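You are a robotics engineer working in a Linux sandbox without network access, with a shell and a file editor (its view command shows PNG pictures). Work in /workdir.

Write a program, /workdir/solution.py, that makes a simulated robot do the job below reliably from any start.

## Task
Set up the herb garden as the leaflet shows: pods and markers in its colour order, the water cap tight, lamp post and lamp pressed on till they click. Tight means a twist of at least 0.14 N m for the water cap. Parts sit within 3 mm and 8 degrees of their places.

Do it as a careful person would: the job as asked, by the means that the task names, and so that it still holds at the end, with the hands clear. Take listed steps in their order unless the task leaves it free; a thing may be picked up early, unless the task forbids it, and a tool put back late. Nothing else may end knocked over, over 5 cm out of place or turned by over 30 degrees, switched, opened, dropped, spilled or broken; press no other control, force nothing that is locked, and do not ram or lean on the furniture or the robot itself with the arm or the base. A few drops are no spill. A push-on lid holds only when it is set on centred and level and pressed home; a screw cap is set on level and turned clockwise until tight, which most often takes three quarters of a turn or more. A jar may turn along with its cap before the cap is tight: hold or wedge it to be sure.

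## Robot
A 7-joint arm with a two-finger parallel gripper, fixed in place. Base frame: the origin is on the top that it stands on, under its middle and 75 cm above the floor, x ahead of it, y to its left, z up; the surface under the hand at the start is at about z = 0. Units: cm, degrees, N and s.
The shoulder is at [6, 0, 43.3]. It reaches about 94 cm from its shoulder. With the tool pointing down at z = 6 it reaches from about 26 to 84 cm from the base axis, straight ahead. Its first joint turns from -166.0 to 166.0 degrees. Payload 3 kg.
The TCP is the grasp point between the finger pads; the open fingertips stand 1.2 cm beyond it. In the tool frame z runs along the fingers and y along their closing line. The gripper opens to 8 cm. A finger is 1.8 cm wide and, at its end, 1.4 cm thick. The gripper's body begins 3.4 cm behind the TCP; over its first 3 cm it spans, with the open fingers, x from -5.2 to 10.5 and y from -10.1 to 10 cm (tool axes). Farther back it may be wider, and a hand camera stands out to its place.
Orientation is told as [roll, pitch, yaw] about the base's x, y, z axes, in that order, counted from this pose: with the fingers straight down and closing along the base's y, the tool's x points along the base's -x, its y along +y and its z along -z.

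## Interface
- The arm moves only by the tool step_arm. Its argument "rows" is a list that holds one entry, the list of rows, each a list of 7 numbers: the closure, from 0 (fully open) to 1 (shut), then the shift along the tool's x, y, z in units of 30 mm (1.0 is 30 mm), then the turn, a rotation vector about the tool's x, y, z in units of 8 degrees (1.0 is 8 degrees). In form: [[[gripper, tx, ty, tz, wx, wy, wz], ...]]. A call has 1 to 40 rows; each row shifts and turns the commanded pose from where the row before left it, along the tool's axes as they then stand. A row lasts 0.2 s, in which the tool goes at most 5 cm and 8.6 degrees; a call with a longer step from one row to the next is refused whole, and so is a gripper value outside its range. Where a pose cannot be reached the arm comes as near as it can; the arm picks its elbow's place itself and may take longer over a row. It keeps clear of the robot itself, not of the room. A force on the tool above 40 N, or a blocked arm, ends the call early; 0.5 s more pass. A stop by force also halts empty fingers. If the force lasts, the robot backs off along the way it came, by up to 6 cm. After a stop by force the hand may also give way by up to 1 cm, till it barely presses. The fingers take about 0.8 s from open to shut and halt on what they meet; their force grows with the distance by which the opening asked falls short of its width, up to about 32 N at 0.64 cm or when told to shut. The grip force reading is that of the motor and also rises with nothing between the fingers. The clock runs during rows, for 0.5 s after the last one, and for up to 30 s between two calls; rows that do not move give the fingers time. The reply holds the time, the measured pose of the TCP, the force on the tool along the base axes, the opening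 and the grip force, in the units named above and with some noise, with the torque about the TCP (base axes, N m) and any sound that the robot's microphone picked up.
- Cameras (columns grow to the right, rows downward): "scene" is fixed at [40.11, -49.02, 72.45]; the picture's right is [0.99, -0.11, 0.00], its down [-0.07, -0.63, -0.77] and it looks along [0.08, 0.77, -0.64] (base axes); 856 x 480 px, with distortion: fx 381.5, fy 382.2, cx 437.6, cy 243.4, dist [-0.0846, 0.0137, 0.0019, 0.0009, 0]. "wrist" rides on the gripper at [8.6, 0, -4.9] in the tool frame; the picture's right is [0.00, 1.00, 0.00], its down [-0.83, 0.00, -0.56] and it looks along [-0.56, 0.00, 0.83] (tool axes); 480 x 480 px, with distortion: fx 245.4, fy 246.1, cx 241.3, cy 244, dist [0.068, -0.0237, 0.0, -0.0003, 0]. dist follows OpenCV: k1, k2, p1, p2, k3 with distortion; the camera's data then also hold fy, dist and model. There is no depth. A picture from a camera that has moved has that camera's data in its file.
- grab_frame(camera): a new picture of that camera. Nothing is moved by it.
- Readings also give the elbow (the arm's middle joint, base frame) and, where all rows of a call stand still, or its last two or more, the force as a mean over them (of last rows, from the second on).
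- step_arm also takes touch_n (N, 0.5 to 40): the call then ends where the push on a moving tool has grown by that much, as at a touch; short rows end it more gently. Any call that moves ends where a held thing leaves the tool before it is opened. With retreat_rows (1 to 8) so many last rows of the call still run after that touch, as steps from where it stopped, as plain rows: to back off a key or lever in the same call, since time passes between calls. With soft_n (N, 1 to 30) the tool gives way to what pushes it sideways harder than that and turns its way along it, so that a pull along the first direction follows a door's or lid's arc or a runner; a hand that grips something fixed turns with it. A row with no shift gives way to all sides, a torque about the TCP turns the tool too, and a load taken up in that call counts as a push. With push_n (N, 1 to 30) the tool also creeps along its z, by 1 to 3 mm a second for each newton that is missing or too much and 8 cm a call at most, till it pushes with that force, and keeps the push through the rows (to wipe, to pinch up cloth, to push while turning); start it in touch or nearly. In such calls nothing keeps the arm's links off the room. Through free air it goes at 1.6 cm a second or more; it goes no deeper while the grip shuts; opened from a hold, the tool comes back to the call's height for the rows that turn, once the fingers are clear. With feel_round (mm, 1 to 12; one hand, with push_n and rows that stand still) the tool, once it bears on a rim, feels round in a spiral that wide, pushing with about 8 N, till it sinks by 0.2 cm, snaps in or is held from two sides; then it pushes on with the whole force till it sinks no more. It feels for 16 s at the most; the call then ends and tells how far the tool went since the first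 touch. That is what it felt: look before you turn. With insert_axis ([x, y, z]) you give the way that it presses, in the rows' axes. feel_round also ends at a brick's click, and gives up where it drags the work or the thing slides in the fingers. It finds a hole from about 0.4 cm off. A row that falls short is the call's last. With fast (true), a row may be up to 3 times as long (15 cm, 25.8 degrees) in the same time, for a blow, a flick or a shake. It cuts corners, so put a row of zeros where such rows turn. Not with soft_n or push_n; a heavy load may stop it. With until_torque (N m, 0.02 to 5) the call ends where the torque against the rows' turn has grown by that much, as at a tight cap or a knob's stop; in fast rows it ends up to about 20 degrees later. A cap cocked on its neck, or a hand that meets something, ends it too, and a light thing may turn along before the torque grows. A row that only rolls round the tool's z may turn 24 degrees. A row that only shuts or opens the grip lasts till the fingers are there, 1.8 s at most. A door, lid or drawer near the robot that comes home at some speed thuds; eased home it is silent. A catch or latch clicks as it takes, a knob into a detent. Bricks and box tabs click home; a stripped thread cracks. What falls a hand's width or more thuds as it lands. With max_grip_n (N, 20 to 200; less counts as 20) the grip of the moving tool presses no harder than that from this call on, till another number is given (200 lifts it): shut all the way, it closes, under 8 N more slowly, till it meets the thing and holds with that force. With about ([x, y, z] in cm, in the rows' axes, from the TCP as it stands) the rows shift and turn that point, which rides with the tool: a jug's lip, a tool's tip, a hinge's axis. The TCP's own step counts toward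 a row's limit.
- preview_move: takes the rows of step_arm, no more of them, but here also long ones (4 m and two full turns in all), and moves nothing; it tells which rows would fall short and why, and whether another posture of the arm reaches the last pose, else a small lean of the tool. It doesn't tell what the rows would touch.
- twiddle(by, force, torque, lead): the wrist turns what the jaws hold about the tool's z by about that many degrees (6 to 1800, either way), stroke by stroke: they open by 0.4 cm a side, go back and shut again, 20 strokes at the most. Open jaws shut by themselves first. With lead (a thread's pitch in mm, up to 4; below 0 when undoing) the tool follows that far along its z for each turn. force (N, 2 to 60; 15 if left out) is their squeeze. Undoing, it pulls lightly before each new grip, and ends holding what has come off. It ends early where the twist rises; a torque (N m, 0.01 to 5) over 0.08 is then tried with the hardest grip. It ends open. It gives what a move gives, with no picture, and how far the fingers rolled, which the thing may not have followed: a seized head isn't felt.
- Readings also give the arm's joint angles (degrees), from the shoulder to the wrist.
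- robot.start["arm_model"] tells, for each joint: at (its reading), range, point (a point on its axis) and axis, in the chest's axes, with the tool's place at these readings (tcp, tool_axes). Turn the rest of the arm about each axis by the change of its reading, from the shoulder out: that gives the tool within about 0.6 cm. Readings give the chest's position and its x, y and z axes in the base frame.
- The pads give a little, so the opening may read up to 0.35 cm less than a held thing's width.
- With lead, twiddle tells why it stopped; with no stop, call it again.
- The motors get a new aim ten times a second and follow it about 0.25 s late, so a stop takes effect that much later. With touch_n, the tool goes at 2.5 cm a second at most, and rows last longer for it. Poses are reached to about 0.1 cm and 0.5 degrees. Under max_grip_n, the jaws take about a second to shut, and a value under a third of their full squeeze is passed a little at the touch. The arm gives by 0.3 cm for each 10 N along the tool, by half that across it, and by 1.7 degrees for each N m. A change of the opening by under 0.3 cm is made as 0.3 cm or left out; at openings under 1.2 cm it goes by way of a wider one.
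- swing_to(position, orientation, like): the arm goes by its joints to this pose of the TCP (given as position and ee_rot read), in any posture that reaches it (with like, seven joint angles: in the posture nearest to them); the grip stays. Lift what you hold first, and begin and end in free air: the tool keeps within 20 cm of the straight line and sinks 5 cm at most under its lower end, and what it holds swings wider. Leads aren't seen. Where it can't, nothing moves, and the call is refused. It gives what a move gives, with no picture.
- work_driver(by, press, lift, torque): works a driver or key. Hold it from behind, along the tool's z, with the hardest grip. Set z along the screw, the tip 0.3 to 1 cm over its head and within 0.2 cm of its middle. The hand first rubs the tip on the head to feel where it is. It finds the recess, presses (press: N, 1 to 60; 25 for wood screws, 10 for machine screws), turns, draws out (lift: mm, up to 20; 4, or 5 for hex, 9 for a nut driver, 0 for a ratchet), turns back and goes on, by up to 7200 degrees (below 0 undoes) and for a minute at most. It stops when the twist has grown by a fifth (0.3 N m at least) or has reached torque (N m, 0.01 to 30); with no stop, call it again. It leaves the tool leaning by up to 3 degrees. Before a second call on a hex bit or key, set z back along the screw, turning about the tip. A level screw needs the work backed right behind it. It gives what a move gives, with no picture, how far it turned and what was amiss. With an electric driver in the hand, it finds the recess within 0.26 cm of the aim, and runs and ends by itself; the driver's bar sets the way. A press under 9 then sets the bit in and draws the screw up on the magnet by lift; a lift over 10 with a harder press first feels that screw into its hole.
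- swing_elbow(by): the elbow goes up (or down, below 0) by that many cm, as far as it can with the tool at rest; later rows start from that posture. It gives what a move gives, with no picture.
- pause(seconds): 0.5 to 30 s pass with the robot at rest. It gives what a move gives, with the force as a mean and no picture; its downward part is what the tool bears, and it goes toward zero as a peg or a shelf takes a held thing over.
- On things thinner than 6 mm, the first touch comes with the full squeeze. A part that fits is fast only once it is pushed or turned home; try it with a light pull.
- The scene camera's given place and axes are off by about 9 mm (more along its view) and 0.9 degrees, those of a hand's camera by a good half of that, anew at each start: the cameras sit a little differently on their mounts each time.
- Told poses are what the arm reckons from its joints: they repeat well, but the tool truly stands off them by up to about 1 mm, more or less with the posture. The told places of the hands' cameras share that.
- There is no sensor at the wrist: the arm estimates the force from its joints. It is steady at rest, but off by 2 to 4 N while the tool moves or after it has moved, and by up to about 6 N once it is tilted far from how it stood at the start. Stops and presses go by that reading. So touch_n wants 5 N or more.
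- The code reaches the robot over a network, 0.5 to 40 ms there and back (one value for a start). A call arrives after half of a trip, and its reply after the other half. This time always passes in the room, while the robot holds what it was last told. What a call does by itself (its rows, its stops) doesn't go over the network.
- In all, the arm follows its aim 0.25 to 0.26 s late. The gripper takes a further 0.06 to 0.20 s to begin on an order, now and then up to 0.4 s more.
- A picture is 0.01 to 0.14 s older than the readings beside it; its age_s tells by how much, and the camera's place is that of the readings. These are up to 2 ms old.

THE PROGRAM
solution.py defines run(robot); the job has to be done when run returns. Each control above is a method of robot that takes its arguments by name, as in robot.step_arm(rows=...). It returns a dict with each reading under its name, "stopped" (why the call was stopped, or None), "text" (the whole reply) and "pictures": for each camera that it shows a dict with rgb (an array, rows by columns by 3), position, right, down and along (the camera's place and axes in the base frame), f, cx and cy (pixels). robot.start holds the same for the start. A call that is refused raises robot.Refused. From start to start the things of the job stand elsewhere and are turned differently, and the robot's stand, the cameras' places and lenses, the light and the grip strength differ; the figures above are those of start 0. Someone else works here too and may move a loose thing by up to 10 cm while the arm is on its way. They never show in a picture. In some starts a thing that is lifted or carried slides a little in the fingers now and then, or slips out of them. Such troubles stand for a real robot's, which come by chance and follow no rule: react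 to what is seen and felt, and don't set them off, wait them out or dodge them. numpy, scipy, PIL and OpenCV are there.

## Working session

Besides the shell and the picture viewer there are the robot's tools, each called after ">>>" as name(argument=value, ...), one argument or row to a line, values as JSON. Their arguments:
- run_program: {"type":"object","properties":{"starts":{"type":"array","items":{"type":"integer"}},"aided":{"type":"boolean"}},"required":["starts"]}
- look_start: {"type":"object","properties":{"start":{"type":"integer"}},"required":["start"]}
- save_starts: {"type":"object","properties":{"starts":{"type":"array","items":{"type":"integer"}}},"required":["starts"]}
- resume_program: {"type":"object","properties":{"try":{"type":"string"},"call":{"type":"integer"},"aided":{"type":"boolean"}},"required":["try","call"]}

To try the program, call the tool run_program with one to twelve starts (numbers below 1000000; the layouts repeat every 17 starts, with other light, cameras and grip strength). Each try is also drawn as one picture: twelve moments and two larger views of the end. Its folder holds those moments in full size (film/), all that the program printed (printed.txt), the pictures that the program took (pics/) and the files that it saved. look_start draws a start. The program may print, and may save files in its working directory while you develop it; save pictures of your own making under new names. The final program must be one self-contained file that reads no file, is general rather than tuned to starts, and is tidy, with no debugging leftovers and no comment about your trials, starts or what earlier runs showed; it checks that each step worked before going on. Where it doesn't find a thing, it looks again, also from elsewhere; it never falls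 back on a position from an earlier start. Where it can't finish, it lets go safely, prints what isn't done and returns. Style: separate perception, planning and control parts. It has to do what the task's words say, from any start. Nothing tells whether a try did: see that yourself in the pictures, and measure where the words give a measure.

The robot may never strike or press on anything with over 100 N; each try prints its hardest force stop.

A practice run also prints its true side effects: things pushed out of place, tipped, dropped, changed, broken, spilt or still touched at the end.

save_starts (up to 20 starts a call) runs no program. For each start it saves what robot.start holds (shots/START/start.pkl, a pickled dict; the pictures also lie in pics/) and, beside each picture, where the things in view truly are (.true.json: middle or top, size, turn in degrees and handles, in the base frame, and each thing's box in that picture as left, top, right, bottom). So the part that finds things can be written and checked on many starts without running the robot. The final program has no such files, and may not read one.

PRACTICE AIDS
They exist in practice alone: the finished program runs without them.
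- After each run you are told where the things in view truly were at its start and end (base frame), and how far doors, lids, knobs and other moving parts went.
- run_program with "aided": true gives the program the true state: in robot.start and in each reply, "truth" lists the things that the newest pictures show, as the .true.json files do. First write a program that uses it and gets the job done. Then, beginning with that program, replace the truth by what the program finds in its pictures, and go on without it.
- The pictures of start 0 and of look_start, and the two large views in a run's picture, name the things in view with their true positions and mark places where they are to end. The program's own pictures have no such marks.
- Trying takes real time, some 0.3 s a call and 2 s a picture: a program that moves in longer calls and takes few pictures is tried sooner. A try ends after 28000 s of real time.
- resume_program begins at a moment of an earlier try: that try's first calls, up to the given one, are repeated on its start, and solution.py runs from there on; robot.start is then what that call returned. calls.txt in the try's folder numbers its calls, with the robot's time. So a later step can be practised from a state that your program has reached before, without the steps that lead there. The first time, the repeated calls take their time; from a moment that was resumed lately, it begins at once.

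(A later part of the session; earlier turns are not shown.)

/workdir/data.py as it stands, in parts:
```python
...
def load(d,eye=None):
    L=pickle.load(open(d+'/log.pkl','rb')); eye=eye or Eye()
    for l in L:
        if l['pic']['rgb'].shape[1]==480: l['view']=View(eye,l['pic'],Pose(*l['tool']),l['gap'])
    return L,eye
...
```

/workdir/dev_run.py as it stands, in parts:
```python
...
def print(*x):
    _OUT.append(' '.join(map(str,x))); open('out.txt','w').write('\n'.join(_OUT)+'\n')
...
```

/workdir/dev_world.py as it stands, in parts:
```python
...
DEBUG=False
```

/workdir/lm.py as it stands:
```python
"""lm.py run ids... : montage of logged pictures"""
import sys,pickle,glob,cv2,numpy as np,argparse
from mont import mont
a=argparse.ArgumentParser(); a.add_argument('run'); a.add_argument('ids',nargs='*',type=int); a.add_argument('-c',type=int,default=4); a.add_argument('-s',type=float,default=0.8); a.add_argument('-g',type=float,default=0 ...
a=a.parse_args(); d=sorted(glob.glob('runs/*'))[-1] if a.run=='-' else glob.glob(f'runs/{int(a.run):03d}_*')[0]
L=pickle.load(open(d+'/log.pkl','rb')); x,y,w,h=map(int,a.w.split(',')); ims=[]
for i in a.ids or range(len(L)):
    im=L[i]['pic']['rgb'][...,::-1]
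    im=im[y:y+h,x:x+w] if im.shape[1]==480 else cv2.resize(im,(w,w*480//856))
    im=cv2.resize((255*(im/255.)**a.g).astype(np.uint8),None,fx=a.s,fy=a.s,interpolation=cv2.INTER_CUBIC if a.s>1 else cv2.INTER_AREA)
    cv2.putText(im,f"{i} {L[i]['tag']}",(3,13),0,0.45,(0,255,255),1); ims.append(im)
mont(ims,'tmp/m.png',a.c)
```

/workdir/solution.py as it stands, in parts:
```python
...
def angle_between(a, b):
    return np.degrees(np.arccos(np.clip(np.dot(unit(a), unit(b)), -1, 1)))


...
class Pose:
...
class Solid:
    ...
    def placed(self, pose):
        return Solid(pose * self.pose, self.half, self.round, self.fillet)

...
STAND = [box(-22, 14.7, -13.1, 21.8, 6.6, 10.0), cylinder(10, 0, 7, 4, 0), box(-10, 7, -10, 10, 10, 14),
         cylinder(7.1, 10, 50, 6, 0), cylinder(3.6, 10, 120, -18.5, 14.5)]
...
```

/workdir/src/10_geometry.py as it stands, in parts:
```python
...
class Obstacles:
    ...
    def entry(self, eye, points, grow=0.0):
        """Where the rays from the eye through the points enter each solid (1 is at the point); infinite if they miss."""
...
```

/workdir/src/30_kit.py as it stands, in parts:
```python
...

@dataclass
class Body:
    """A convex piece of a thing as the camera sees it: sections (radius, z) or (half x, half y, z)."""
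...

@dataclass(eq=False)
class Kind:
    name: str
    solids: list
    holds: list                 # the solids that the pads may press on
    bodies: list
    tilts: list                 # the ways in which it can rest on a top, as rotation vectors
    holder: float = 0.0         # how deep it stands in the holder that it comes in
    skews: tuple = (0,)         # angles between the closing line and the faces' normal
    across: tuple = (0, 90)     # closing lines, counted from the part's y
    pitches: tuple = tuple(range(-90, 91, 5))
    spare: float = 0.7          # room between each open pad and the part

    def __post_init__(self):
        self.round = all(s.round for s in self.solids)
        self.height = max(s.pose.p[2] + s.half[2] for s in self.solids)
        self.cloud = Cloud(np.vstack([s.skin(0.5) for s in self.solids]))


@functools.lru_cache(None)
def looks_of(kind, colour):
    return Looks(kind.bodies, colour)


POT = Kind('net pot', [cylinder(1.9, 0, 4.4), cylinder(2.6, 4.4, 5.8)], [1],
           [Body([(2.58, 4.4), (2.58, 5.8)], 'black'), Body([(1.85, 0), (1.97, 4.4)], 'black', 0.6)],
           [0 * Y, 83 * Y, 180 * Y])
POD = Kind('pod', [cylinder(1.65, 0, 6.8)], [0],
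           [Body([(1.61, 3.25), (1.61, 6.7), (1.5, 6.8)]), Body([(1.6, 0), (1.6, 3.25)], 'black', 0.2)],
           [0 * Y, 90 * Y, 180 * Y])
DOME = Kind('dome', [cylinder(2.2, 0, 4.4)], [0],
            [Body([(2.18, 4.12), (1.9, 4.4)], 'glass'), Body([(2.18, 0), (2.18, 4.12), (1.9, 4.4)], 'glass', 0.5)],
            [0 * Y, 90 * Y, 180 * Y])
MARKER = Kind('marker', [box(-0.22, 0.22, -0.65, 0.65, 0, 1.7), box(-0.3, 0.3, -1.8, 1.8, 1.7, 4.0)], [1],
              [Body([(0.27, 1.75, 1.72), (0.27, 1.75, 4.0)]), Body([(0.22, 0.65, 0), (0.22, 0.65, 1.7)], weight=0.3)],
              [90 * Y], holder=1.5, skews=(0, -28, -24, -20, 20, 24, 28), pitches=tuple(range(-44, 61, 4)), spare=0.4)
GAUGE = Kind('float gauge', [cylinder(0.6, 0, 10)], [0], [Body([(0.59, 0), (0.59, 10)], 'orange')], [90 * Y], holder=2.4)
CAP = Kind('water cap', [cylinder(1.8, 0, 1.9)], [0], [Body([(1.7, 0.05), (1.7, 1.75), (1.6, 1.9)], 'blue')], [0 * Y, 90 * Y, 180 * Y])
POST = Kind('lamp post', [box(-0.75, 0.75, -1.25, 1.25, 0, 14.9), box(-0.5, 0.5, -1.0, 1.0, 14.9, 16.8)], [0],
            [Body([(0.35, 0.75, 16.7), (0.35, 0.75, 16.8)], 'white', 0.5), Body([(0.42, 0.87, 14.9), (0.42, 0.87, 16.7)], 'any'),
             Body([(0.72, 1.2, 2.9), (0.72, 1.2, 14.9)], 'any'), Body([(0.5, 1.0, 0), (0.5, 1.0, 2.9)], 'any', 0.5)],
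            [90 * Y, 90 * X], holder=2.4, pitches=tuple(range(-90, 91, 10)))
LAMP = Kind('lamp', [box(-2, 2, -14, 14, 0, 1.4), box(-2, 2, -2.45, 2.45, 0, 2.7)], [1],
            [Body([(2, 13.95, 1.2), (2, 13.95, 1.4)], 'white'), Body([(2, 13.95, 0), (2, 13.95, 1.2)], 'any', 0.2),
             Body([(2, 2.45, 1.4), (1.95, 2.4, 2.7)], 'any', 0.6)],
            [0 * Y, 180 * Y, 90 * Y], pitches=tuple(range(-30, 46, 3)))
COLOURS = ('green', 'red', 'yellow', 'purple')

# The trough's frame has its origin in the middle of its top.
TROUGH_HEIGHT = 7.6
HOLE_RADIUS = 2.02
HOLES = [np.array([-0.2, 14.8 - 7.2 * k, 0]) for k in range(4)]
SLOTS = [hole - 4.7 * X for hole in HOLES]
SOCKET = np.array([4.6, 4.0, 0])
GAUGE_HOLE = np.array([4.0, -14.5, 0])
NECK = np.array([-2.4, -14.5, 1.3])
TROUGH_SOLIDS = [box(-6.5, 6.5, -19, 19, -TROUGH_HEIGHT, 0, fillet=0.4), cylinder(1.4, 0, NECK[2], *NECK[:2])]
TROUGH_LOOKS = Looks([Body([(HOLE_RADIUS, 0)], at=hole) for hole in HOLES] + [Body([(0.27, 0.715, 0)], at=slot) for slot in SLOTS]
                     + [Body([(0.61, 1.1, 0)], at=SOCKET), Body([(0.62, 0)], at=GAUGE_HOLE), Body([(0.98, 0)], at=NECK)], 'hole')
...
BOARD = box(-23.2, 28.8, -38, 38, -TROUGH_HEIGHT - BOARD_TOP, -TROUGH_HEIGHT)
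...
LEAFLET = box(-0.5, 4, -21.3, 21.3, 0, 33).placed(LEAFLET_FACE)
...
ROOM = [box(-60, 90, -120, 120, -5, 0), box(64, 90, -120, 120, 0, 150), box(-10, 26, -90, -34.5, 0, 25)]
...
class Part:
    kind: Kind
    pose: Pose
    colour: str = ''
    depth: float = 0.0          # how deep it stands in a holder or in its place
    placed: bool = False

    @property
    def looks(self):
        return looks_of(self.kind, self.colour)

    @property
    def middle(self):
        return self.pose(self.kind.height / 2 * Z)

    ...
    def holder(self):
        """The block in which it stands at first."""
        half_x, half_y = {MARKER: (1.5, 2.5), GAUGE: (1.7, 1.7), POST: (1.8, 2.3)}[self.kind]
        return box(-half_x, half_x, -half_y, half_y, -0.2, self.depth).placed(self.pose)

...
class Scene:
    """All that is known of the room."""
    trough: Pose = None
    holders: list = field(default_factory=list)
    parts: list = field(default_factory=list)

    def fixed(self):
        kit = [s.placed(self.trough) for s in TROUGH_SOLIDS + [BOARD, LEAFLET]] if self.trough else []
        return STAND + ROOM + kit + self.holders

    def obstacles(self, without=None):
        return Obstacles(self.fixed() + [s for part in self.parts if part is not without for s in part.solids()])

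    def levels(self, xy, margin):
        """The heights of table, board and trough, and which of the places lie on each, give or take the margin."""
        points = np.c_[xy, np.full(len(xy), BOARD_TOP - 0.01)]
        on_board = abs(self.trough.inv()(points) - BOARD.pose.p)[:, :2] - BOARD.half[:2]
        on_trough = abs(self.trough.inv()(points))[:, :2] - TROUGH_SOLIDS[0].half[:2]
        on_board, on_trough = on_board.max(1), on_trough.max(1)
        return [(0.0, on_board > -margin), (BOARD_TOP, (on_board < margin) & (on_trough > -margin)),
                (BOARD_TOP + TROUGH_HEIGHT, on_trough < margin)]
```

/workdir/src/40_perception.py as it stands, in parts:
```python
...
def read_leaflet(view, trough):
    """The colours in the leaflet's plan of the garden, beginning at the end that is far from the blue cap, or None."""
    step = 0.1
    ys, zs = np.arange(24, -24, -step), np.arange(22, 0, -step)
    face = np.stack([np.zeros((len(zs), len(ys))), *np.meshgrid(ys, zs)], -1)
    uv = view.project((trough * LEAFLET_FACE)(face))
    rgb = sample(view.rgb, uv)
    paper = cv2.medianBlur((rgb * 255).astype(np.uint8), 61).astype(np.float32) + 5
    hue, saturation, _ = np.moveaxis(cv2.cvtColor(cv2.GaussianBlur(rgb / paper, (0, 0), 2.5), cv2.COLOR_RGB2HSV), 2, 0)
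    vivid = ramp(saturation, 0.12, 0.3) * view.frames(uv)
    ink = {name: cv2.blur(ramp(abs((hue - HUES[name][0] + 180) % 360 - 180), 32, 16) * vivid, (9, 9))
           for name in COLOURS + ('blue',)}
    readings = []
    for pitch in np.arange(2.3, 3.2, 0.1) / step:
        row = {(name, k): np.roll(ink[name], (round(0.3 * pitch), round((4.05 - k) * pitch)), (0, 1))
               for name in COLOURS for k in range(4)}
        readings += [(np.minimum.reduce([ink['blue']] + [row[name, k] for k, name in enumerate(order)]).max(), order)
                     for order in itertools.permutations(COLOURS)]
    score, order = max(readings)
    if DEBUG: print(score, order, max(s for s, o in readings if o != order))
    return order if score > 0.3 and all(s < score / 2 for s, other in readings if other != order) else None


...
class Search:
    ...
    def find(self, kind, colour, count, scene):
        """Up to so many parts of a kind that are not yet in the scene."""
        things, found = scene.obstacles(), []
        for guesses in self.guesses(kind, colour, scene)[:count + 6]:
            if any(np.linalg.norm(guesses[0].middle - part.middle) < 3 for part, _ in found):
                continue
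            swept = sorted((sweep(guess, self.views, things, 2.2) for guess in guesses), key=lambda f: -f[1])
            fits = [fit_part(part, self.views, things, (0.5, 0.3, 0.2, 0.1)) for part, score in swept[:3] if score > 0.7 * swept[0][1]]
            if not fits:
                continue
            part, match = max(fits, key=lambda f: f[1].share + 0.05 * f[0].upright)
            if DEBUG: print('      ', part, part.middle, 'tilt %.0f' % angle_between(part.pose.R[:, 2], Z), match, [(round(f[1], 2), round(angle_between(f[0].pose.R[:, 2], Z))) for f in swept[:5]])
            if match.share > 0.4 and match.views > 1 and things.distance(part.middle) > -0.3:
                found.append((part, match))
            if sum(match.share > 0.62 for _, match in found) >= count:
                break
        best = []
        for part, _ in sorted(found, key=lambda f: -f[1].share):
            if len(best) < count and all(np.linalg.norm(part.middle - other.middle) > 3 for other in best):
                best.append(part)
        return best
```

View /workdir/tmp/m.png

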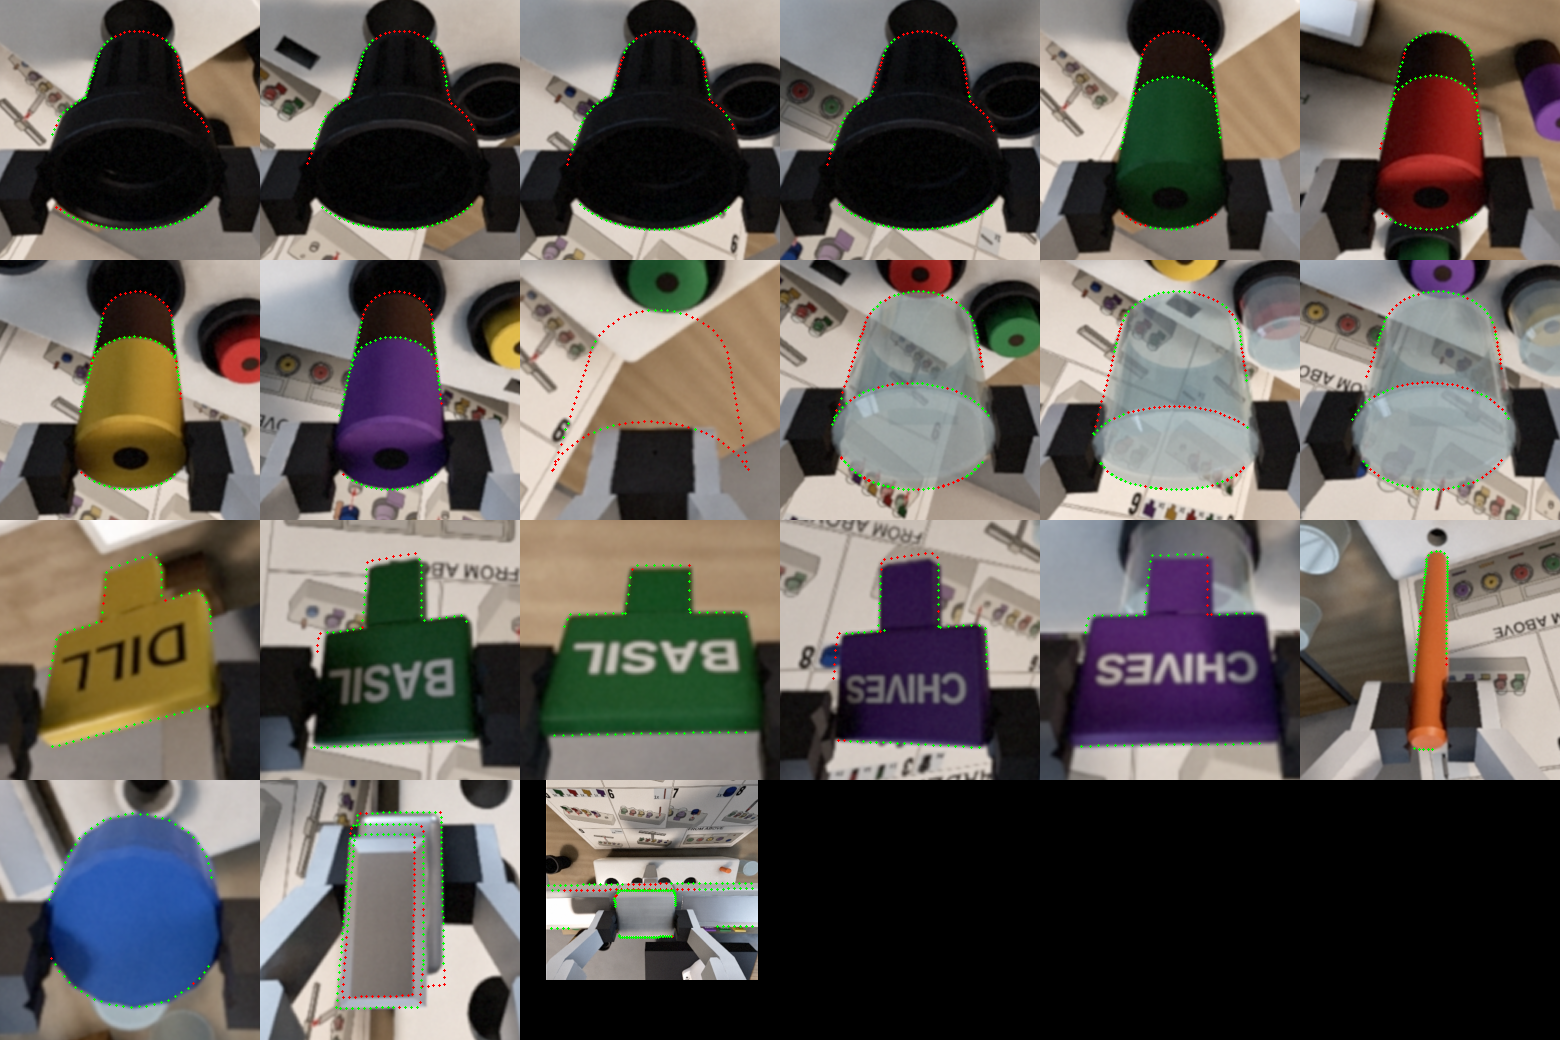

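```bash
cd /workdir; cut -c1-420 runs/019*/out.txt | grep -v "pic " | sed -e 's/M \[[^]]*\]//' | tail -42; grep -n -E "twiddle|touch_n.: (2|3)" runs/019*/calls.txt | cut -c1-250 | head; ls runs/019*
```

```text
 191.6 swung 3 [  5.7  15.8  40.  131.3 -41.   83.8 -19. ]
 196.6 insert left 1.91 p=[40.9  19.95 21.09] yaw 90 pitch 50 roll -0 err [0. 0. 0.] F [1.7, -2.6, 0.7]  gap 1.46 30.9 ['stopped in row 7: TOUCH']
 206.4 feel left -0.94 p=[40.69 19.78 18.23] yaw 90 pitch 50 roll -0 err [0. 0. 0.] F [1.7, -2.7, 2.4]  gap 1.46 30.1 ['mean force: [1.41, -2.08, 5.53]', 'the tool went since the first touch: [-0.2, -0.22, -2.88]', 'stopped in row 3: it sank and bears again, or is held from two sides; the commanded pose is now the measured one']
 215.8 swung 2 [  8.5 -10.3  22.  155.4   6.7  34.6  24.8]
 220.6 touch p=[40.88 19.69 23.96] yaw -0 pitch 0 roll -0 err [0. 0. 0.] F [0.0, -1.1, 1.8]  gap 0.54 0.1 ['stopped in row 13: TOUCH']
 221.4 press tip 22.77 p=[40.82 19.64 23.97] yaw -0 pitch 0 roll 0 err [-0.06 -0.05  0.11] F [0.3, -0.8, 4.0]  gap 0.54 0.1 
 222.1 press tip 22.76 p=[40.89 19.67 23.96] yaw -0 pitch -0 roll 0 err [ 0.01 -0.02  0.2 ] F [0.0, -0.9, 6.2]  gap 0.54 0.1 
 222.9 press tip 22.75 p=[40.84 19.68 23.95] yaw -0 pitch -0 roll -0 err [-0.04 -0.01  0.29] F [0.4, -0.8, 8.8]  gap 0.54 0.1 
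 223.6 press tip 22.75 p=[40.93 19.74 23.95] yaw -0 pitch -0 roll -0 err [0.05 0.05 0.39] F [0.0, -1.1, 11.0]  gap 0.54 0.1 
 224.4 press tip 22.75 p=[40.96 19.65 23.95] yaw -0 pitch -0 roll -0 err [ 0.08 -0.04  0.49] F [0.0, -1.0, 13.4]  gap 0.54 0.1 
 225.1 press tip 22.73 p=[40.96 19.74 23.93] yaw -0 pitch -0 roll -0 err [0.08 0.05 0.57] F [0.0, -1.4, 15.7]  gap 0.54 0.2 
 225.9 press tip 22.64 p=[40.92 19.66 23.84] yaw -0 pitch -0 roll -0 err [ 0.04 -0.03  0.58] F [-2.1, -1.3, 17.2]  gap 0.54 0.3 ['heard: snap']
 226.6 press tip 22.64 p=[40.91 19.68 23.84] yaw -0 pitch -0 roll -0 err [0. 0. 0.] F [-1.4, -3.1, 19.0]  gap 0.54 0.3 
 227.4 press tip 22.63 p=[40.92 19.68 23.83] yaw -0 pitch -0 roll -0 err [0.01 0.   0.09] F [-2.5, -3.7, 21.8]  gap 0.54 0.8 
 228.1 press tip 22.63 p=[40.92 19.68 23.83] yaw -0 pitch -0 roll -0 err [0.01 0.   0.19] F [-3.2, -4.1, 24.5]  gap 0.54 0.1 
 228.9 press tip 22.63 p=[40.93 19.69 23.83] yaw -0 pitch -0 roll -0 err [0.02 0.01 0.29] F [-4.3, -4.7, 27.4]  gap 0.54 0.1 
 229.6 press tip 22.63 p=[40.93 19.69 23.83] yaw -0 pitch -0 roll -0 err [0.02 0.01 0.39] F [-4.9, -5.0, 29.9]  gap 0.54 0.5 
 230.4 press tip 22.63 p=[40.94 19.7  23.83] yaw -0 pitch -0 roll -0 err [0.03 0.02 0.49] F [-6.2, -5.6, 33.4]  gap 0.54 0.6 
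lamp score -3.50 merit 0.68 width 4.60
    pick p=[23.92  8.65  4.4 ] yaw 180 pitch 18 roll 0 hand 1.82 tips 1.78 body 3.88 leg [0. 0. 7.] 9 [  15.   16.    0.  162. -152.    2.  -13.]
    place p=[40.22 19.65 25.  ] yaw 180 pitch 18 roll 0 hand 3.00 tips 2.15 body 22.93 leg [0.  0.  2.6] 4 [ 111.   18.  -85.  134. -161.  -29.   14.]
 246.4 swung 2 [  12.3   16.     1.5  162.6 -150.2    2.5  -16.2]
 257.1 shut p=[23.97  8.66  4.4 ] yaw 180 pitch 18 roll 0 err [ 0.04 -0.02  0.02] F [-0.6, -0.6, 1.7]  gap 4.78 30.2 ['mean force: [-1.13, -0.65, 3.27]']
 267.4 swung 3 [ 111.7   19.   -85.8  134.3 -158.2  -29.6   11.1]
 272.7 insert left 0.79 p=[40.26 19.63 25.79] yaw -180 pitch 18 roll -0 err [0. 0. 0.] F [0.6, -0.4, 2.8]  gap 4.78 30.1 ['stopped in row 16: TOUCH']
 281.9 swung 1 [ 82.6 -22.5 -56.  153.4 -27.8  43.2  49.7]
 288.0 touch p=[40.82 19.68 25.61] yaw 0 pitch -0 roll -0 err [0.02 0.03 0.12] F [0.7, -0.3, 1.2]  gap 0.51 0.2 
 288.8 press tip 24.30 p=[40.8  19.63 25.5 ] yaw 0 pitch -0 roll -0 err [-0.   -0.02  0.11] F [0.9, -0.5, 1.0]  gap 0.51 0.2 
 289.5 press tip 24.22 p=[40.8  19.63 25.42] yaw 0 pitch -0 roll -0 err [-0.   -0.02  0.13] F [0.8, -0.6, 1.6]  gap 0.51 0.0 
 290.3 press tip 24.09 p=[40.79 19.65 25.29] yaw 0 pitch -0 roll -0 err [-0.01  0.    0.1 ] F [1.2, -0.6, 1.5]  gap 0.51 0.0 
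 291.0 press tip 23.99 p=[40.82 19.66 25.19] yaw 0 pitch -0 roll -0 err [0.02 0.01 0.1 ] F [0.8, -0.7, 1.2]  gap 0.51 0.2 
 291.8 press tip 23.89 p=[40.82 19.65 25.09] yaw 0 pitch 0 roll -0 err [0.02 0.   0.1 ] F [0.7, -0.8, 1.5]  gap 0.51 0.0 
 292.5 press tip 23.78 p=[40.82 19.64 24.98] yaw 0 pitch -0 roll -0 err [ 0.02 -0.01  0.09] F [0.6, -0.6, 1.3]  gap 0.51 0.0 
 293.3 press tip 23.66 p=[40.81 19.64 24.86] yaw 0 pitch -0 roll -0 err [ 0.01 -0.01  0.07] F [0.5, -0.4, 1.2]  gap 0.51 0.1 
 294.0 press tip 23.55 p=[40.79 19.63 24.75] yaw 0 pitch -0 roll -0 err [-0.01 -0.02  0.06] F [0.5, -0.8, 1.3]  gap 0.51 0.1 
 294.8 press tip 23.46 p=[40.79 19.65 24.66] yaw 0 pitch -0 roll -0 err [-0.01  0.    0.07] F [0.3, -0.7, 1.4]  gap 0.51 0.1 
 295.5 press tip 23.35 p=[40.8  19.63 24.55] yaw 0 pitch -0 roll -0 err [-0.   -0.02  0.06] F [0.2, -0.5, 1.5]  gap 0.51 0.1 
 296.3 press tip 23.27 p=[40.81 19.63 24.47] yaw 0 pitch -0 roll -0 err [ 0.01 -0.02  0.08] F [0.3, -0.8, 1.3]  gap 0.51 0.1 
 297.0 press tip 23.27 p=[40.81 19.62 24.47] yaw 0 pitch -0 roll -0 err [ 0.01 -0.03  0.18] F [0.3, -0.7, 1.3]  gap 0.51 0.0 
 297.8 press tip 23.10 p=[40.83 19.63 24.3 ] yaw 0 pitch -0 roll -0 err [ 0.03 -0.02  0.11] F [0.3, -0.4, 1.5]  gap 0.51 0.1 
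 298.5 press tip 23.00 p=[40.83 19.63 24.2 ] yaw 0 pitch -0 roll -0 err [ 0.03 -0.02  0.11] F [0.3, -0.3, 1.4]  gap 0.51 0.0 
 302.5 swung 1 [ 43.1 -26.8 -34.8 150.  -10.5  72.5  18.8]
54:54 131.4 s twiddle
56:56 161.1 s twiddle
calls.txt
film
film.png
log.pkl
out.txt
pics
printed.txt
solution.py
```

```bash
cd /workdir; cut -c1-520 runs/019*/out.txt | grep -v "pic " | sed -e 's/M \[[^]]*\]//' | head -32; sed -n '/^def state/,$p' runs/019*/solution.py | tail -42
```

```text
water cap score -8.84 merit -1.41 width 3.60
    pick p=[17.89 11.08  3.7 ] yaw -10 pitch 20 roll 0 hand 0.30 tips 0.17 body 1.58 leg [2.3 2.1 6.3] 3 [  24.   32.   -6.  151. -139.  -20. -193.]
    place p=[33.66  0.77 12.3 ] yaw -110 pitch 20 roll 0 hand 3.00 tips 1.45 body 8.39 leg [0.  0.  6.7] 11 [ -62.   16.   39.  152. -149.  -20. -124.]
  57.6 swung 4 [  23.1   32.    -5.   150.6 -141.5  -19.3 -190.4]
  64.5 shut p=[17.9  11.12  3.7 ] yaw -10 pitch 20 roll -0 err [0.01 0.04 0.  ] F [0.9, 1.0, 3.7]  gap 3.43 29.7 ['mean force: [0.91, 0.99, 3.72]']
  70.4 swung 1 [ -32.7   11.8    5.3  156.  -127.7  -24.  -147.8]
  75.4 insert left -0.18 p=[33.72  0.69 12.12] yaw -110 pitch 20 roll -0 err [0. 0. 0.] F [0.6, 1.6, 1.9]  gap 3.43 30.1 ['stopped in row 10: TOUCH']
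  86.2 swung 1 [  47.4   20.5  -56.2  151.  -134.   -23.8   89.6]
  90.4 at cap p=[33.77  1.13 11.72] yaw 40 pitch -0 roll -0 err [-0.03 -0.02 -0.08] F [1.0, 0.1, 2.5]  gap 5.05 0.0 
 131.4 twiddle p=[34.07  0.88 11.35] yaw 39 pitch -0 roll -0 err [0. 0. 0.] F [0.7, -0.3, 0.1]  gap 5.37 0.0 ['mean force: [0.54, -0.13, -0.43]', 'fingers rolled: 540.0', 'strokes: 4']
 161.1 twiddle p=[33.85  0.85 11.12] yaw -78 pitch 0 roll 0 err [0. 0. 0.] F [0.2, -0.5, 1.1]  gap 5.37 0.1 ['mean force: [0.15, -0.49, 1.02]', 'fingers rolled: 344.0', 'strokes: 4', 'stopped: the twist at the wrist rose to the torque asked for']
lamp post score -0.62 merit 0.23 width 1.50
    pick p=[17.5  20.08 13.5 ] yaw 90 pitch 50 roll 0 hand 3.00 tips 2.04 body 10.31 leg [0.  0.  4.6] 21 [ 33.   6.  37. 154. -19.  71.  -4.]
    place p=[40.8  20.08 19.2 ] yaw 90 pitch 50 roll 0 hand 3.00 tips 3.00 body 25.56 leg [0.  0.  5.1] 48 [  5.  16.  41. 131. -41.  84. -19.]
 174.3 swung 2 [ 13.8   8.2  55.6 154.4 -21.4  71.6  -1.4]
 181.8 shut p=[17.52 20.01 13.48] yaw 90 pitch 50 roll 0 err [ 0.02 -0.07 -0.02] F [2.3, -1.4, 1.1]  gap 1.46 30.5 ['mean force: [2.2, -1.41, 1.06]']
 191.6 swung 3 [  5.7  15.8  40.  131.3 -41.   83.8 -19. ]
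 196.6 insert left 1.91 p=[40.9  19.95 21.09] yaw 90 pitch 50 roll -0 err [0. 0. 0.] F [1.7, -2.6, 0.7]  gap 1.46 30.9 ['stopped in row 7: TOUCH']
 206.4 feel left -0.94 p=[40.69 19.78 18.23] yaw 90 pitch 50 roll -0 err [0. 0. 0.] F [1.7, -2.7, 2.4]  gap 1.46 30.1 ['mean force: [1.41, -2.08, 5.53]', 'the tool went since the first touch: [-0.2, -0.22, -2.88]', 'stopped in row 3: it sank and bears again, or is held from two sides; the commanded pose is now the measured one']
 215.8 swung 2 [  8.5 -10.3  22.  155.4   6.7  34.6  24.8]
 220.6 touch p=[40.88 19.69 23.96] yaw -0 pitch 0 roll -0 err [0. 0. 0.] F [0.0, -1.1, 1.8]  gap 0.54 0.1 ['stopped in row 13: TOUCH']
 221.4 press tip 22.77 p=[40.82 19.64 23.97] yaw -0 pitch 0 roll 0 err [-0.06 -0.05  0.11] F [0.3, -0.8, 4.0]  gap 0.54 0.1 
 222.1 press tip 22.76 p=[40.89 19.67 23.96] yaw -0 pitch -0 roll 0 err [ 0.01 -0.02  0.2 ] F [0.0, -0.9, 6.2]  gap 0.54 0.1 
 222.9 press tip 22.75 p=[40.84 19.68 23.95] yaw -0 pitch -0 roll -0 err [-0.04 -0.01  0.29] F [0.4, -0.8, 8.8]  gap 0.54 0.1 
 223.6 press tip 22.75 p=[40.93 19.74 23.95] yaw -0 pitch -0 roll -0 err [0.05 0.05 0.39] F [0.0, -1.1, 11.0]  gap 0.54 0.1 
 224.4 press tip 22.75 p=[40.96 19.65 23.95] yaw -0 pitch -0 roll -0 err [ 0.08 -0.04  0.49] F [0.0, -1.0, 13.4]  gap 0.54 0.1 
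 225.1 press tip 22.73 p=[40.96 19.74 23.93] yaw -0 pitch -0 roll -0 err [0.08 0.05 0.57] F [0.0, -1.4, 15.7]  gap 0.54 0.2 
 225.9 press tip 22.64 p=[40.92 19.66 23.84] yaw -0 pitch -0 roll -0 err [ 0.04 -0.03  0.58] F [-2.1, -1.3, 17.2]  gap 0.54 0.3 ['heard: snap']
 226.6 press tip 22.64 p=[40.91 19.68 23.84] yaw -0 pitch -0 roll -0 err [0. 0. 0.] F [-1.4, -3.1, 19.0]  gap 0.54 0.3 
 227.4 press tip 22.63 p=[40.92 19.68 23.83] yaw -0 pitch -0 roll -0 err [0.01 0.   0.09] F [-2.5, -3.7, 21.8]  gap 0.54 0.8 
 228.1 press tip 22.63 p=[40.92 19.68 23.83] yaw -0 pitch -0 roll -0 err [0.01 0.   0.19] F [-3.2, -4.1, 24.5]  gap 0.54 0.1 
 228.9 press tip 22.63 p=[40.93 19.69 23.83] yaw -0 pitch -0 roll -0 err [0.02 0.01 0.29] F [-4.3, -4.7, 27.4]  gap 0.54 0.1 
def state(stage):
    sc=known_scene(START2,-0.05); P=sc.parts
    for p in P[:4]: p.pose=p.pose.moved(0.1*Y)
    for i,h in enumerate(HOLES):
        P[8+i].pose=sc.trough*Pose(h-4.4*Z); P[12+i].pose=sc.trough*Pose(h-4.0*Z)
        if stage>4: P[16+i].pose=sc.trough*Pose(h+.2*Z)
        if stage>5: P[i].pose=sc.trough*Pose(SLOTS[[2,0,3,1][i]]-1.7*Z)
    return sc
def truth(a,tag,names=('cap','post','lamp','gauge')):
    r=snap(a,tag)
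    for t in r.get('truth') or []:
        if any(n in t['name'] for n in names): print('      truth',t['name'],t['centre'],t['yaw'],t['tilt'],t['foot_top_z'])
def press(a,sc,part,top,yaw):
    a.open_to(0.5); G=TP(top+1.2*Z,yaw,0); goto(a,sc,G.moved(4*Z)); a.glide([G.moved(0.8*Z)],0.6); a.glide([G.moved(-1*Z)],0.1,touch_n=5); st(a,'touch')
    for k in range(14):
        a.follow([a.aim.moved(-0.1*Z)]); st(a,'press tip %.2f'%(a.tool.p[2]-1.2))
        if a.force[2]>30: break
    a.glide([G.moved(5*Z)]); truth(a,'pressed')
def run(robot):
    a=Arm(robot); sc=known_scene(START2,-0.05); P=sc.parts
    for h in HOLES: P.append(Part(DOME,sc.trough*Pose(h+.4*Z)))
    gauge,cap,post,lamp=P[4:8]
    gauge.pose=sc.trough*Pose(GAUGE_HOLE-7.2*Z)
    move(a,sc,cap,[sc.trough*Pose(NECK-0.3*Z)],0.3,over=1.5)
    truth(a,'cap')
    top=sc.trough(NECK)+0*Z
    G=TP(top+[0,0,1.7],40,0)
    a.open_to(5.0); goto(a,sc,G.moved(6*Z),cap); truth(a,'over cap'); a.glide([G.moved(1*Z)],0.6,touch_n=6); a.settle(G.moved(1*Z)); a.glide([a.aim.moved(-1*Z)],0.2,touch_n=6); st(a,'at cap')
    for k in range(2):
        a.note(robot.twiddle(by=540,force=25,torque=0.2,lead=3)); a.aim=a.tool; a.closure=1-a.gap/8; st(a,'twiddle'); truth(a,'twiddled',('cap',))
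    a.open_to(5.5); a.glide([a.aim.moved(6*Z)]); truth(a,'cap done')
    T=plan_transfer(sc,post,[sc.trough*Pose(SOCKET-1.9*Z)],1.9); tell(sc,post,T)
    held=pick(a,sc,post,T); left=insert(a,sc,post,T,held,1.9,over=0.9)
    release(a,sc,post,T); truth(a,'post',('post',))
    press(a,sc,post,sc.trough(SOCKET)+(14.9+left)*Z,0)
    post.pose=sc.trough*Pose(SOCKET-1.9*Z)
    T=plan_transfer(sc,lamp,[sc.trough*Pose(SOCKET+13*Z)],1.9); tell(sc,lamp,T)
    held=pick(a,sc,lamp,T); left=insert(a,sc,lamp,T,held,1.9,over=0.9); truth(a,'lamp in')
    release(a,sc,lamp,T); truth(a,'lamp',('lamp',))
    press(a,sc,lamp,sc.trough(SOCKET)+(13+2.7+left)*Z,0); snap(a,'scene','scene')
    goto(a,sc,TP((38,5,36),0,20)); truth(a,'end')
```

```bash
cd /workdir; python3 - <<'E'
import pickle
L=pickle.load(open('runs/019_start2/log.pkl','rb')); print([(i,l['tag']) for i,l in enumerate(L)])
E
python3 lm.py 19 3 4 5 9 14 15 16 17 19 20 21 22 -c 4 -s 0.8
```

```text
[(0, 'hover water cap'), (1, 'held water cap'), (2, 'over water cap'), (3, 'entry water cap'), (4, 'after water cap'), (5, 'cap'), (6, 'over cap'), (7, 'twiddled'), (8, 'twiddled'), (9, 'cap done'), (10, 'hover lamp post'), (11, 'held lamp post'), (12, 'over lamp post'), (13, 'entry lamp post'), (14, 'after lamp post'), (15, 'post'), (16, 'pressed'), (17, 'hover lamp'), (18, 'held lamp'), (19, 'over lamp'), (20, 'entry lamp'), (21, 'lamp in'), (22, 'after lamp'), (23, 'lamp'), (24, 'pressed'), (25, 'scene'), (26, 'end')]
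```

View /workdir/tmp/m.png

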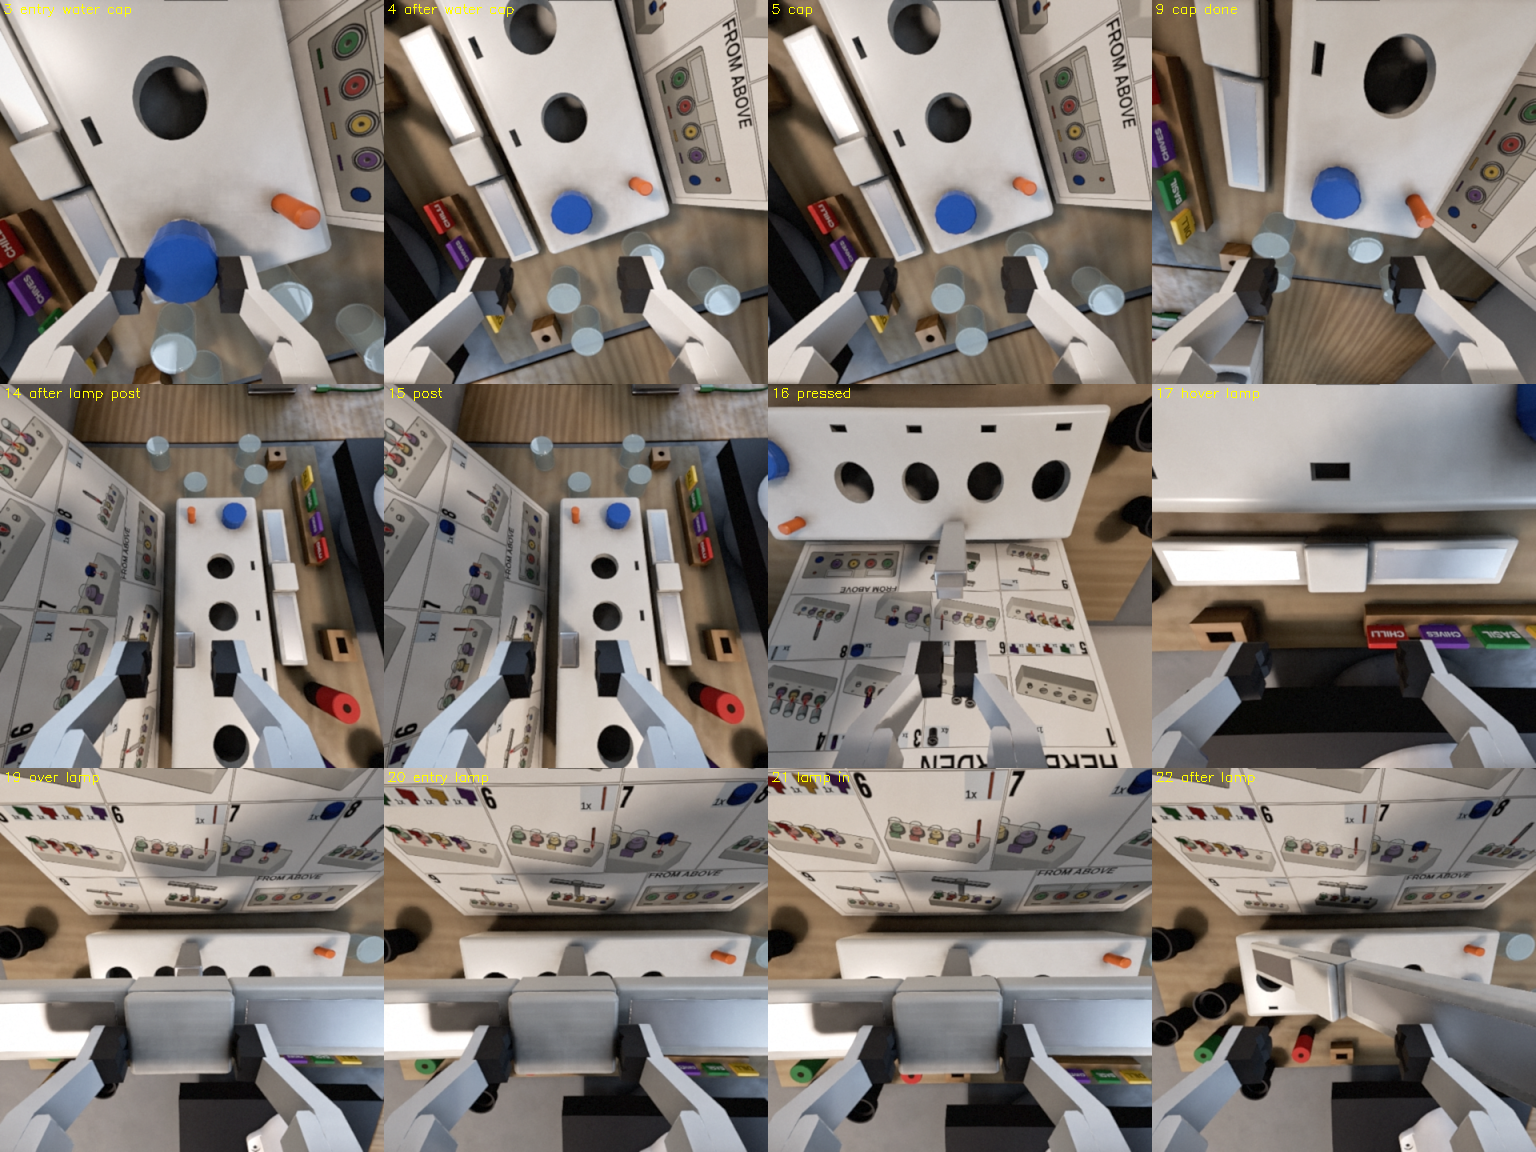

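```bash
cd /workdir
cat > build.sh <<'E'
#!/bin/bash
# build.sh [dev script]: solution.py from src (plus the development helpers)
cd /workdir
if [ -z "$1" ]; then cat src/[0-9]*.py | grep -v '#dev$' > solution.py; else cat src/[0-9]*.py dev_world.py dev_run.py "$@" > solution.py; fi
python3 -m py_compile solution.py && wc -l solution.py
E
python3 - <<'E'
def edit(f,*pairs):
    s=open(f).read()
    for a,b in pairs:
        assert s.count(a)==1,(f,a,s.count(a))
        s=s.replace(a,b)
    open(f,'w').write(s)
open('/workdir/ed.py','w').write('''def edit(f,*pairs):
    f='/workdir/'+f; s=open(f).read()
    for a,b in pairs:
        assert s.count(a)==1,(f,a,s.count(a))
        s=s.replace(a,b)
    open(f,'w').write(s)
def between(f,a,b,new):
    f='/workdir/'+f; s=open(f).read(); assert s.count(a)==1,(a,s.count(a)); i=s.index(a); j=s.index(b,i) if b else len(s)
    open(f,'w').write(s[:i]+new+s[j:])
''')
exec(open('/workdir/ed.py').read())
edit('src/30_kit.py',
("COLOURS = ('green', 'red', 'yellow', 'purple')\n","""COLOURS = ('green', 'red', 'yellow', 'purple')
# What the kit holds; the parts that are easier to tell come first.
KIT = ([(CAP, '', 1), (GAUGE, '', 1)] + [(kind, colour, 1) for kind in (POD, MARKER) for colour in COLOURS]
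       + [(LAMP, '', 1), (DOME, '', 4), (POST, '', 1), (POT, '', 4)])
"""),
("NECK = np.array([-2.4, -14.5, 1.3])\n","NECK = np.array([-2.4, -14.5, 1.3])\nLAMP_ON_POST = Pose(14.9 * Z)\n"),
("    placed: bool = False\n",""),
("""@dataclass
class Scene:""",'''@dataclass(eq=False)
class Seat:
    """A place that a part is to take."""
    kind: Kind
    pose: Pose
    lead: float                 # how far the part goes in
    colour: str = ''
    part: Part = None
    fast: bool = True           # False while it is still to be pressed or screwed home

    def filled(self):
        return Part(self.kind, self.pose, self.colour, self.lead)


def steps_of(trough, order):
    """The leaflet's steps, each a list of seats."""
    def at(place, depth):
        return trough * Pose(place - depth * Z)

    post = at(SOCKET, 2.9)
    return [[Seat(POT, at(hole, 4.4), 4.4) for hole in HOLES],
            [Seat(POD, at(hole, 4.0), 5.4, colour) for hole, colour in zip(HOLES, order)],
            [Seat(DOME, at(hole, -0.4), 2.4) for hole in HOLES],
            [Seat(MARKER, at(slot, 1.65), 1.65, colour) for slot, colour in zip(SLOTS, order)],
            [Seat(GAUGE, at(GAUGE_HOLE, 7.24), 7.24)],
            [Seat(CAP, at(NECK, 0.5), 0.5, fast=False)],
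            [Seat(POST, post, 2.9, fast=False)],
            [Seat(LAMP, post * LAMP_ON_POST, 1.9, fast=False)]]


@dataclass
class Scene:'''),
("""    parts: list = field(default_factory=list)
""","""    parts: list = field(default_factory=list)
    steps: list = field(default_factory=list)

    @property
    def seats(self):
        return [seat for step in self.steps for seat in step]

    def loose(self):
        return [part for part in self.parts if all(seat.part is not part for seat in self.seats)]

    def missing(self):
        counts = [(kind, colour, count - sum(p.kind is kind and p.colour == colour for p in self.parts))
                  for kind, colour, count in KIT]
        return [entry for entry in counts if entry[2] > 0]

    def add(self, part):
        self.parts.append(part)
        if part.kind.holder and part.depth == part.kind.holder:
            self.holders.append(part.holder())

    def remove(self, part):
        self.parts.remove(part)
        for seat in self.seats:
            if seat.part is part:
                seat.part, seat.fast = None, part.kind not in (CAP, POST, LAMP)
"""),
("""        kit = [s.placed(self.trough) for s in TROUGH_SOLIDS + [BOARD, LEAFLET]] if self.trough else []
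        return STAND + ROOM + kit + self.holders
""","""        kit = [s.placed(self.trough) for s in TROUGH_SOLIDS + [BOARD, LEAFLET]] if self.trough else []
        return STAND + ROOM + kit + self.holders
"""))
edit('src/40_perception.py',
("    if DEBUG: print(score, order, max(s for s, o in readings if o != order))\n",""),
("""            if DEBUG: print('      ', part, part.middle, 'tilt %.0f' % angle_between(part.pose.R[:, 2], Z), match, [(round(f[1], 2), round(angle_between(f[0].pose.R[:, 2], Z))) for f in swept[:5]])
""","""            if DEBUG: print('      ', part, part.middle, 'tilt %.0f' % angle_between(part.pose.R[:, 2], Z), match, [(round(f[1], 2), round(angle_between(f[0].pose.R[:, 2], Z))) for f in swept[:5]]) #dev
"""))
E
sed -n '/^def sweep/,/^@functools/p' src/40_perception.py | head -3; python3 -c "
import json;print(json.load(open('shots/6/pics/000_wrist.true.json')) if 0 else '')"; ls shots/6 shots/6/pics; head -c 1500 shots/6/pics/*scene.true.json
```

```text
def sweep(part, views, things, reach, step=0.15):
    """The part slid over its top to where its outlines lie best on edges, and the share of them that then do."""
    line = np.arange(-int(reach / step), int(reach / step) + 1) * step

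shots/6:
pics
start.pkl

shots/6/pics:
000_scene.json
000_scene.png
000_scene.true.json
000_wrist.json
000_wrist.png
000_wrist.true.json
{"time_s": 0.0, "things": [{"name": "net pot", "centre": [7.1, 49.2, 2.3], "size": [5.2, 5.2, 5.8], "yaw": 94.0, "tilt": 83, "foot_top_z": [-1.7, 6.3], "box": [496, 184, 524, 221]}, {"name": "seed pod", "centre": [14.9, 34.7, 4.6], "size": [3.3, 3.3, 6.8], "yaw": -39.0, "tilt": 0, "foot_top_z": [1.2, 8.0], "box": [414, 185, 433, 217]}, {"name": "pod dome", "centre": [32.1, -6.1, 3.4], "size": [4.4, 4.4, 4.4], "yaw": 43.0, "tilt": 0, "foot_top_z": [1.2, 5.6], "box": [188, 184, 221, 213]}, {"name": "herb marker", "centre": [18.0, -0.8, 3.4], "size": [3.6, 0.6, 4.0], "yaw": -90.0, "tilt": 0, "foot_top_z": [1.4, 5.4], "box": [256, 145, 276, 160]}, {"name": "net pot", "centre": [26.3, 46.5, 4.1], "size": [5.2, 5.2, 5.8], "yaw": 175.0, "tilt": 0, "foot_top_z": [1.2, 7.0], "box": [442, 263, 475, 297]}, {"name": "seed pod", "centre": [24.0, 32.4, 4.6], "size": [3.3, 3.3, 6.8], "yaw": 14.0, "tilt": 0, "foot_top_z": [1.2, 8.0], "box": [377, 221, 401, 252]}, {"name": "pod dome", "centre": [48.7, -14.5, 3.4], "size": [4.4, 4.4, 4.4], "yaw": -16.0, "tilt": 0, "foot_top_z": [1.2, 5.6], "box": [102, 239, 141, 267]}, {"name": "herb marker", "centre": [18.0, 9.2, 3.4], "size": [3.6, 0.6, 4.0], "yaw": -90.0, "tilt": 0, "foot_top_z": [1.4, 5.4], "box": [294, 161, 314, 176]}, {"name": "net pot", "centre": [39.5, 54.2, 4.1], "size": [5.2, 5.2, 5.8], "yaw": -90.0, "tilt": 0, "foot_top_z": [1.2, 7.0], "box": [452, 362, 488, 401]}, {"name": "seed pod", "centre": [8.0, 35.0, 3.4], "size": [3.3, 3.3, 
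```

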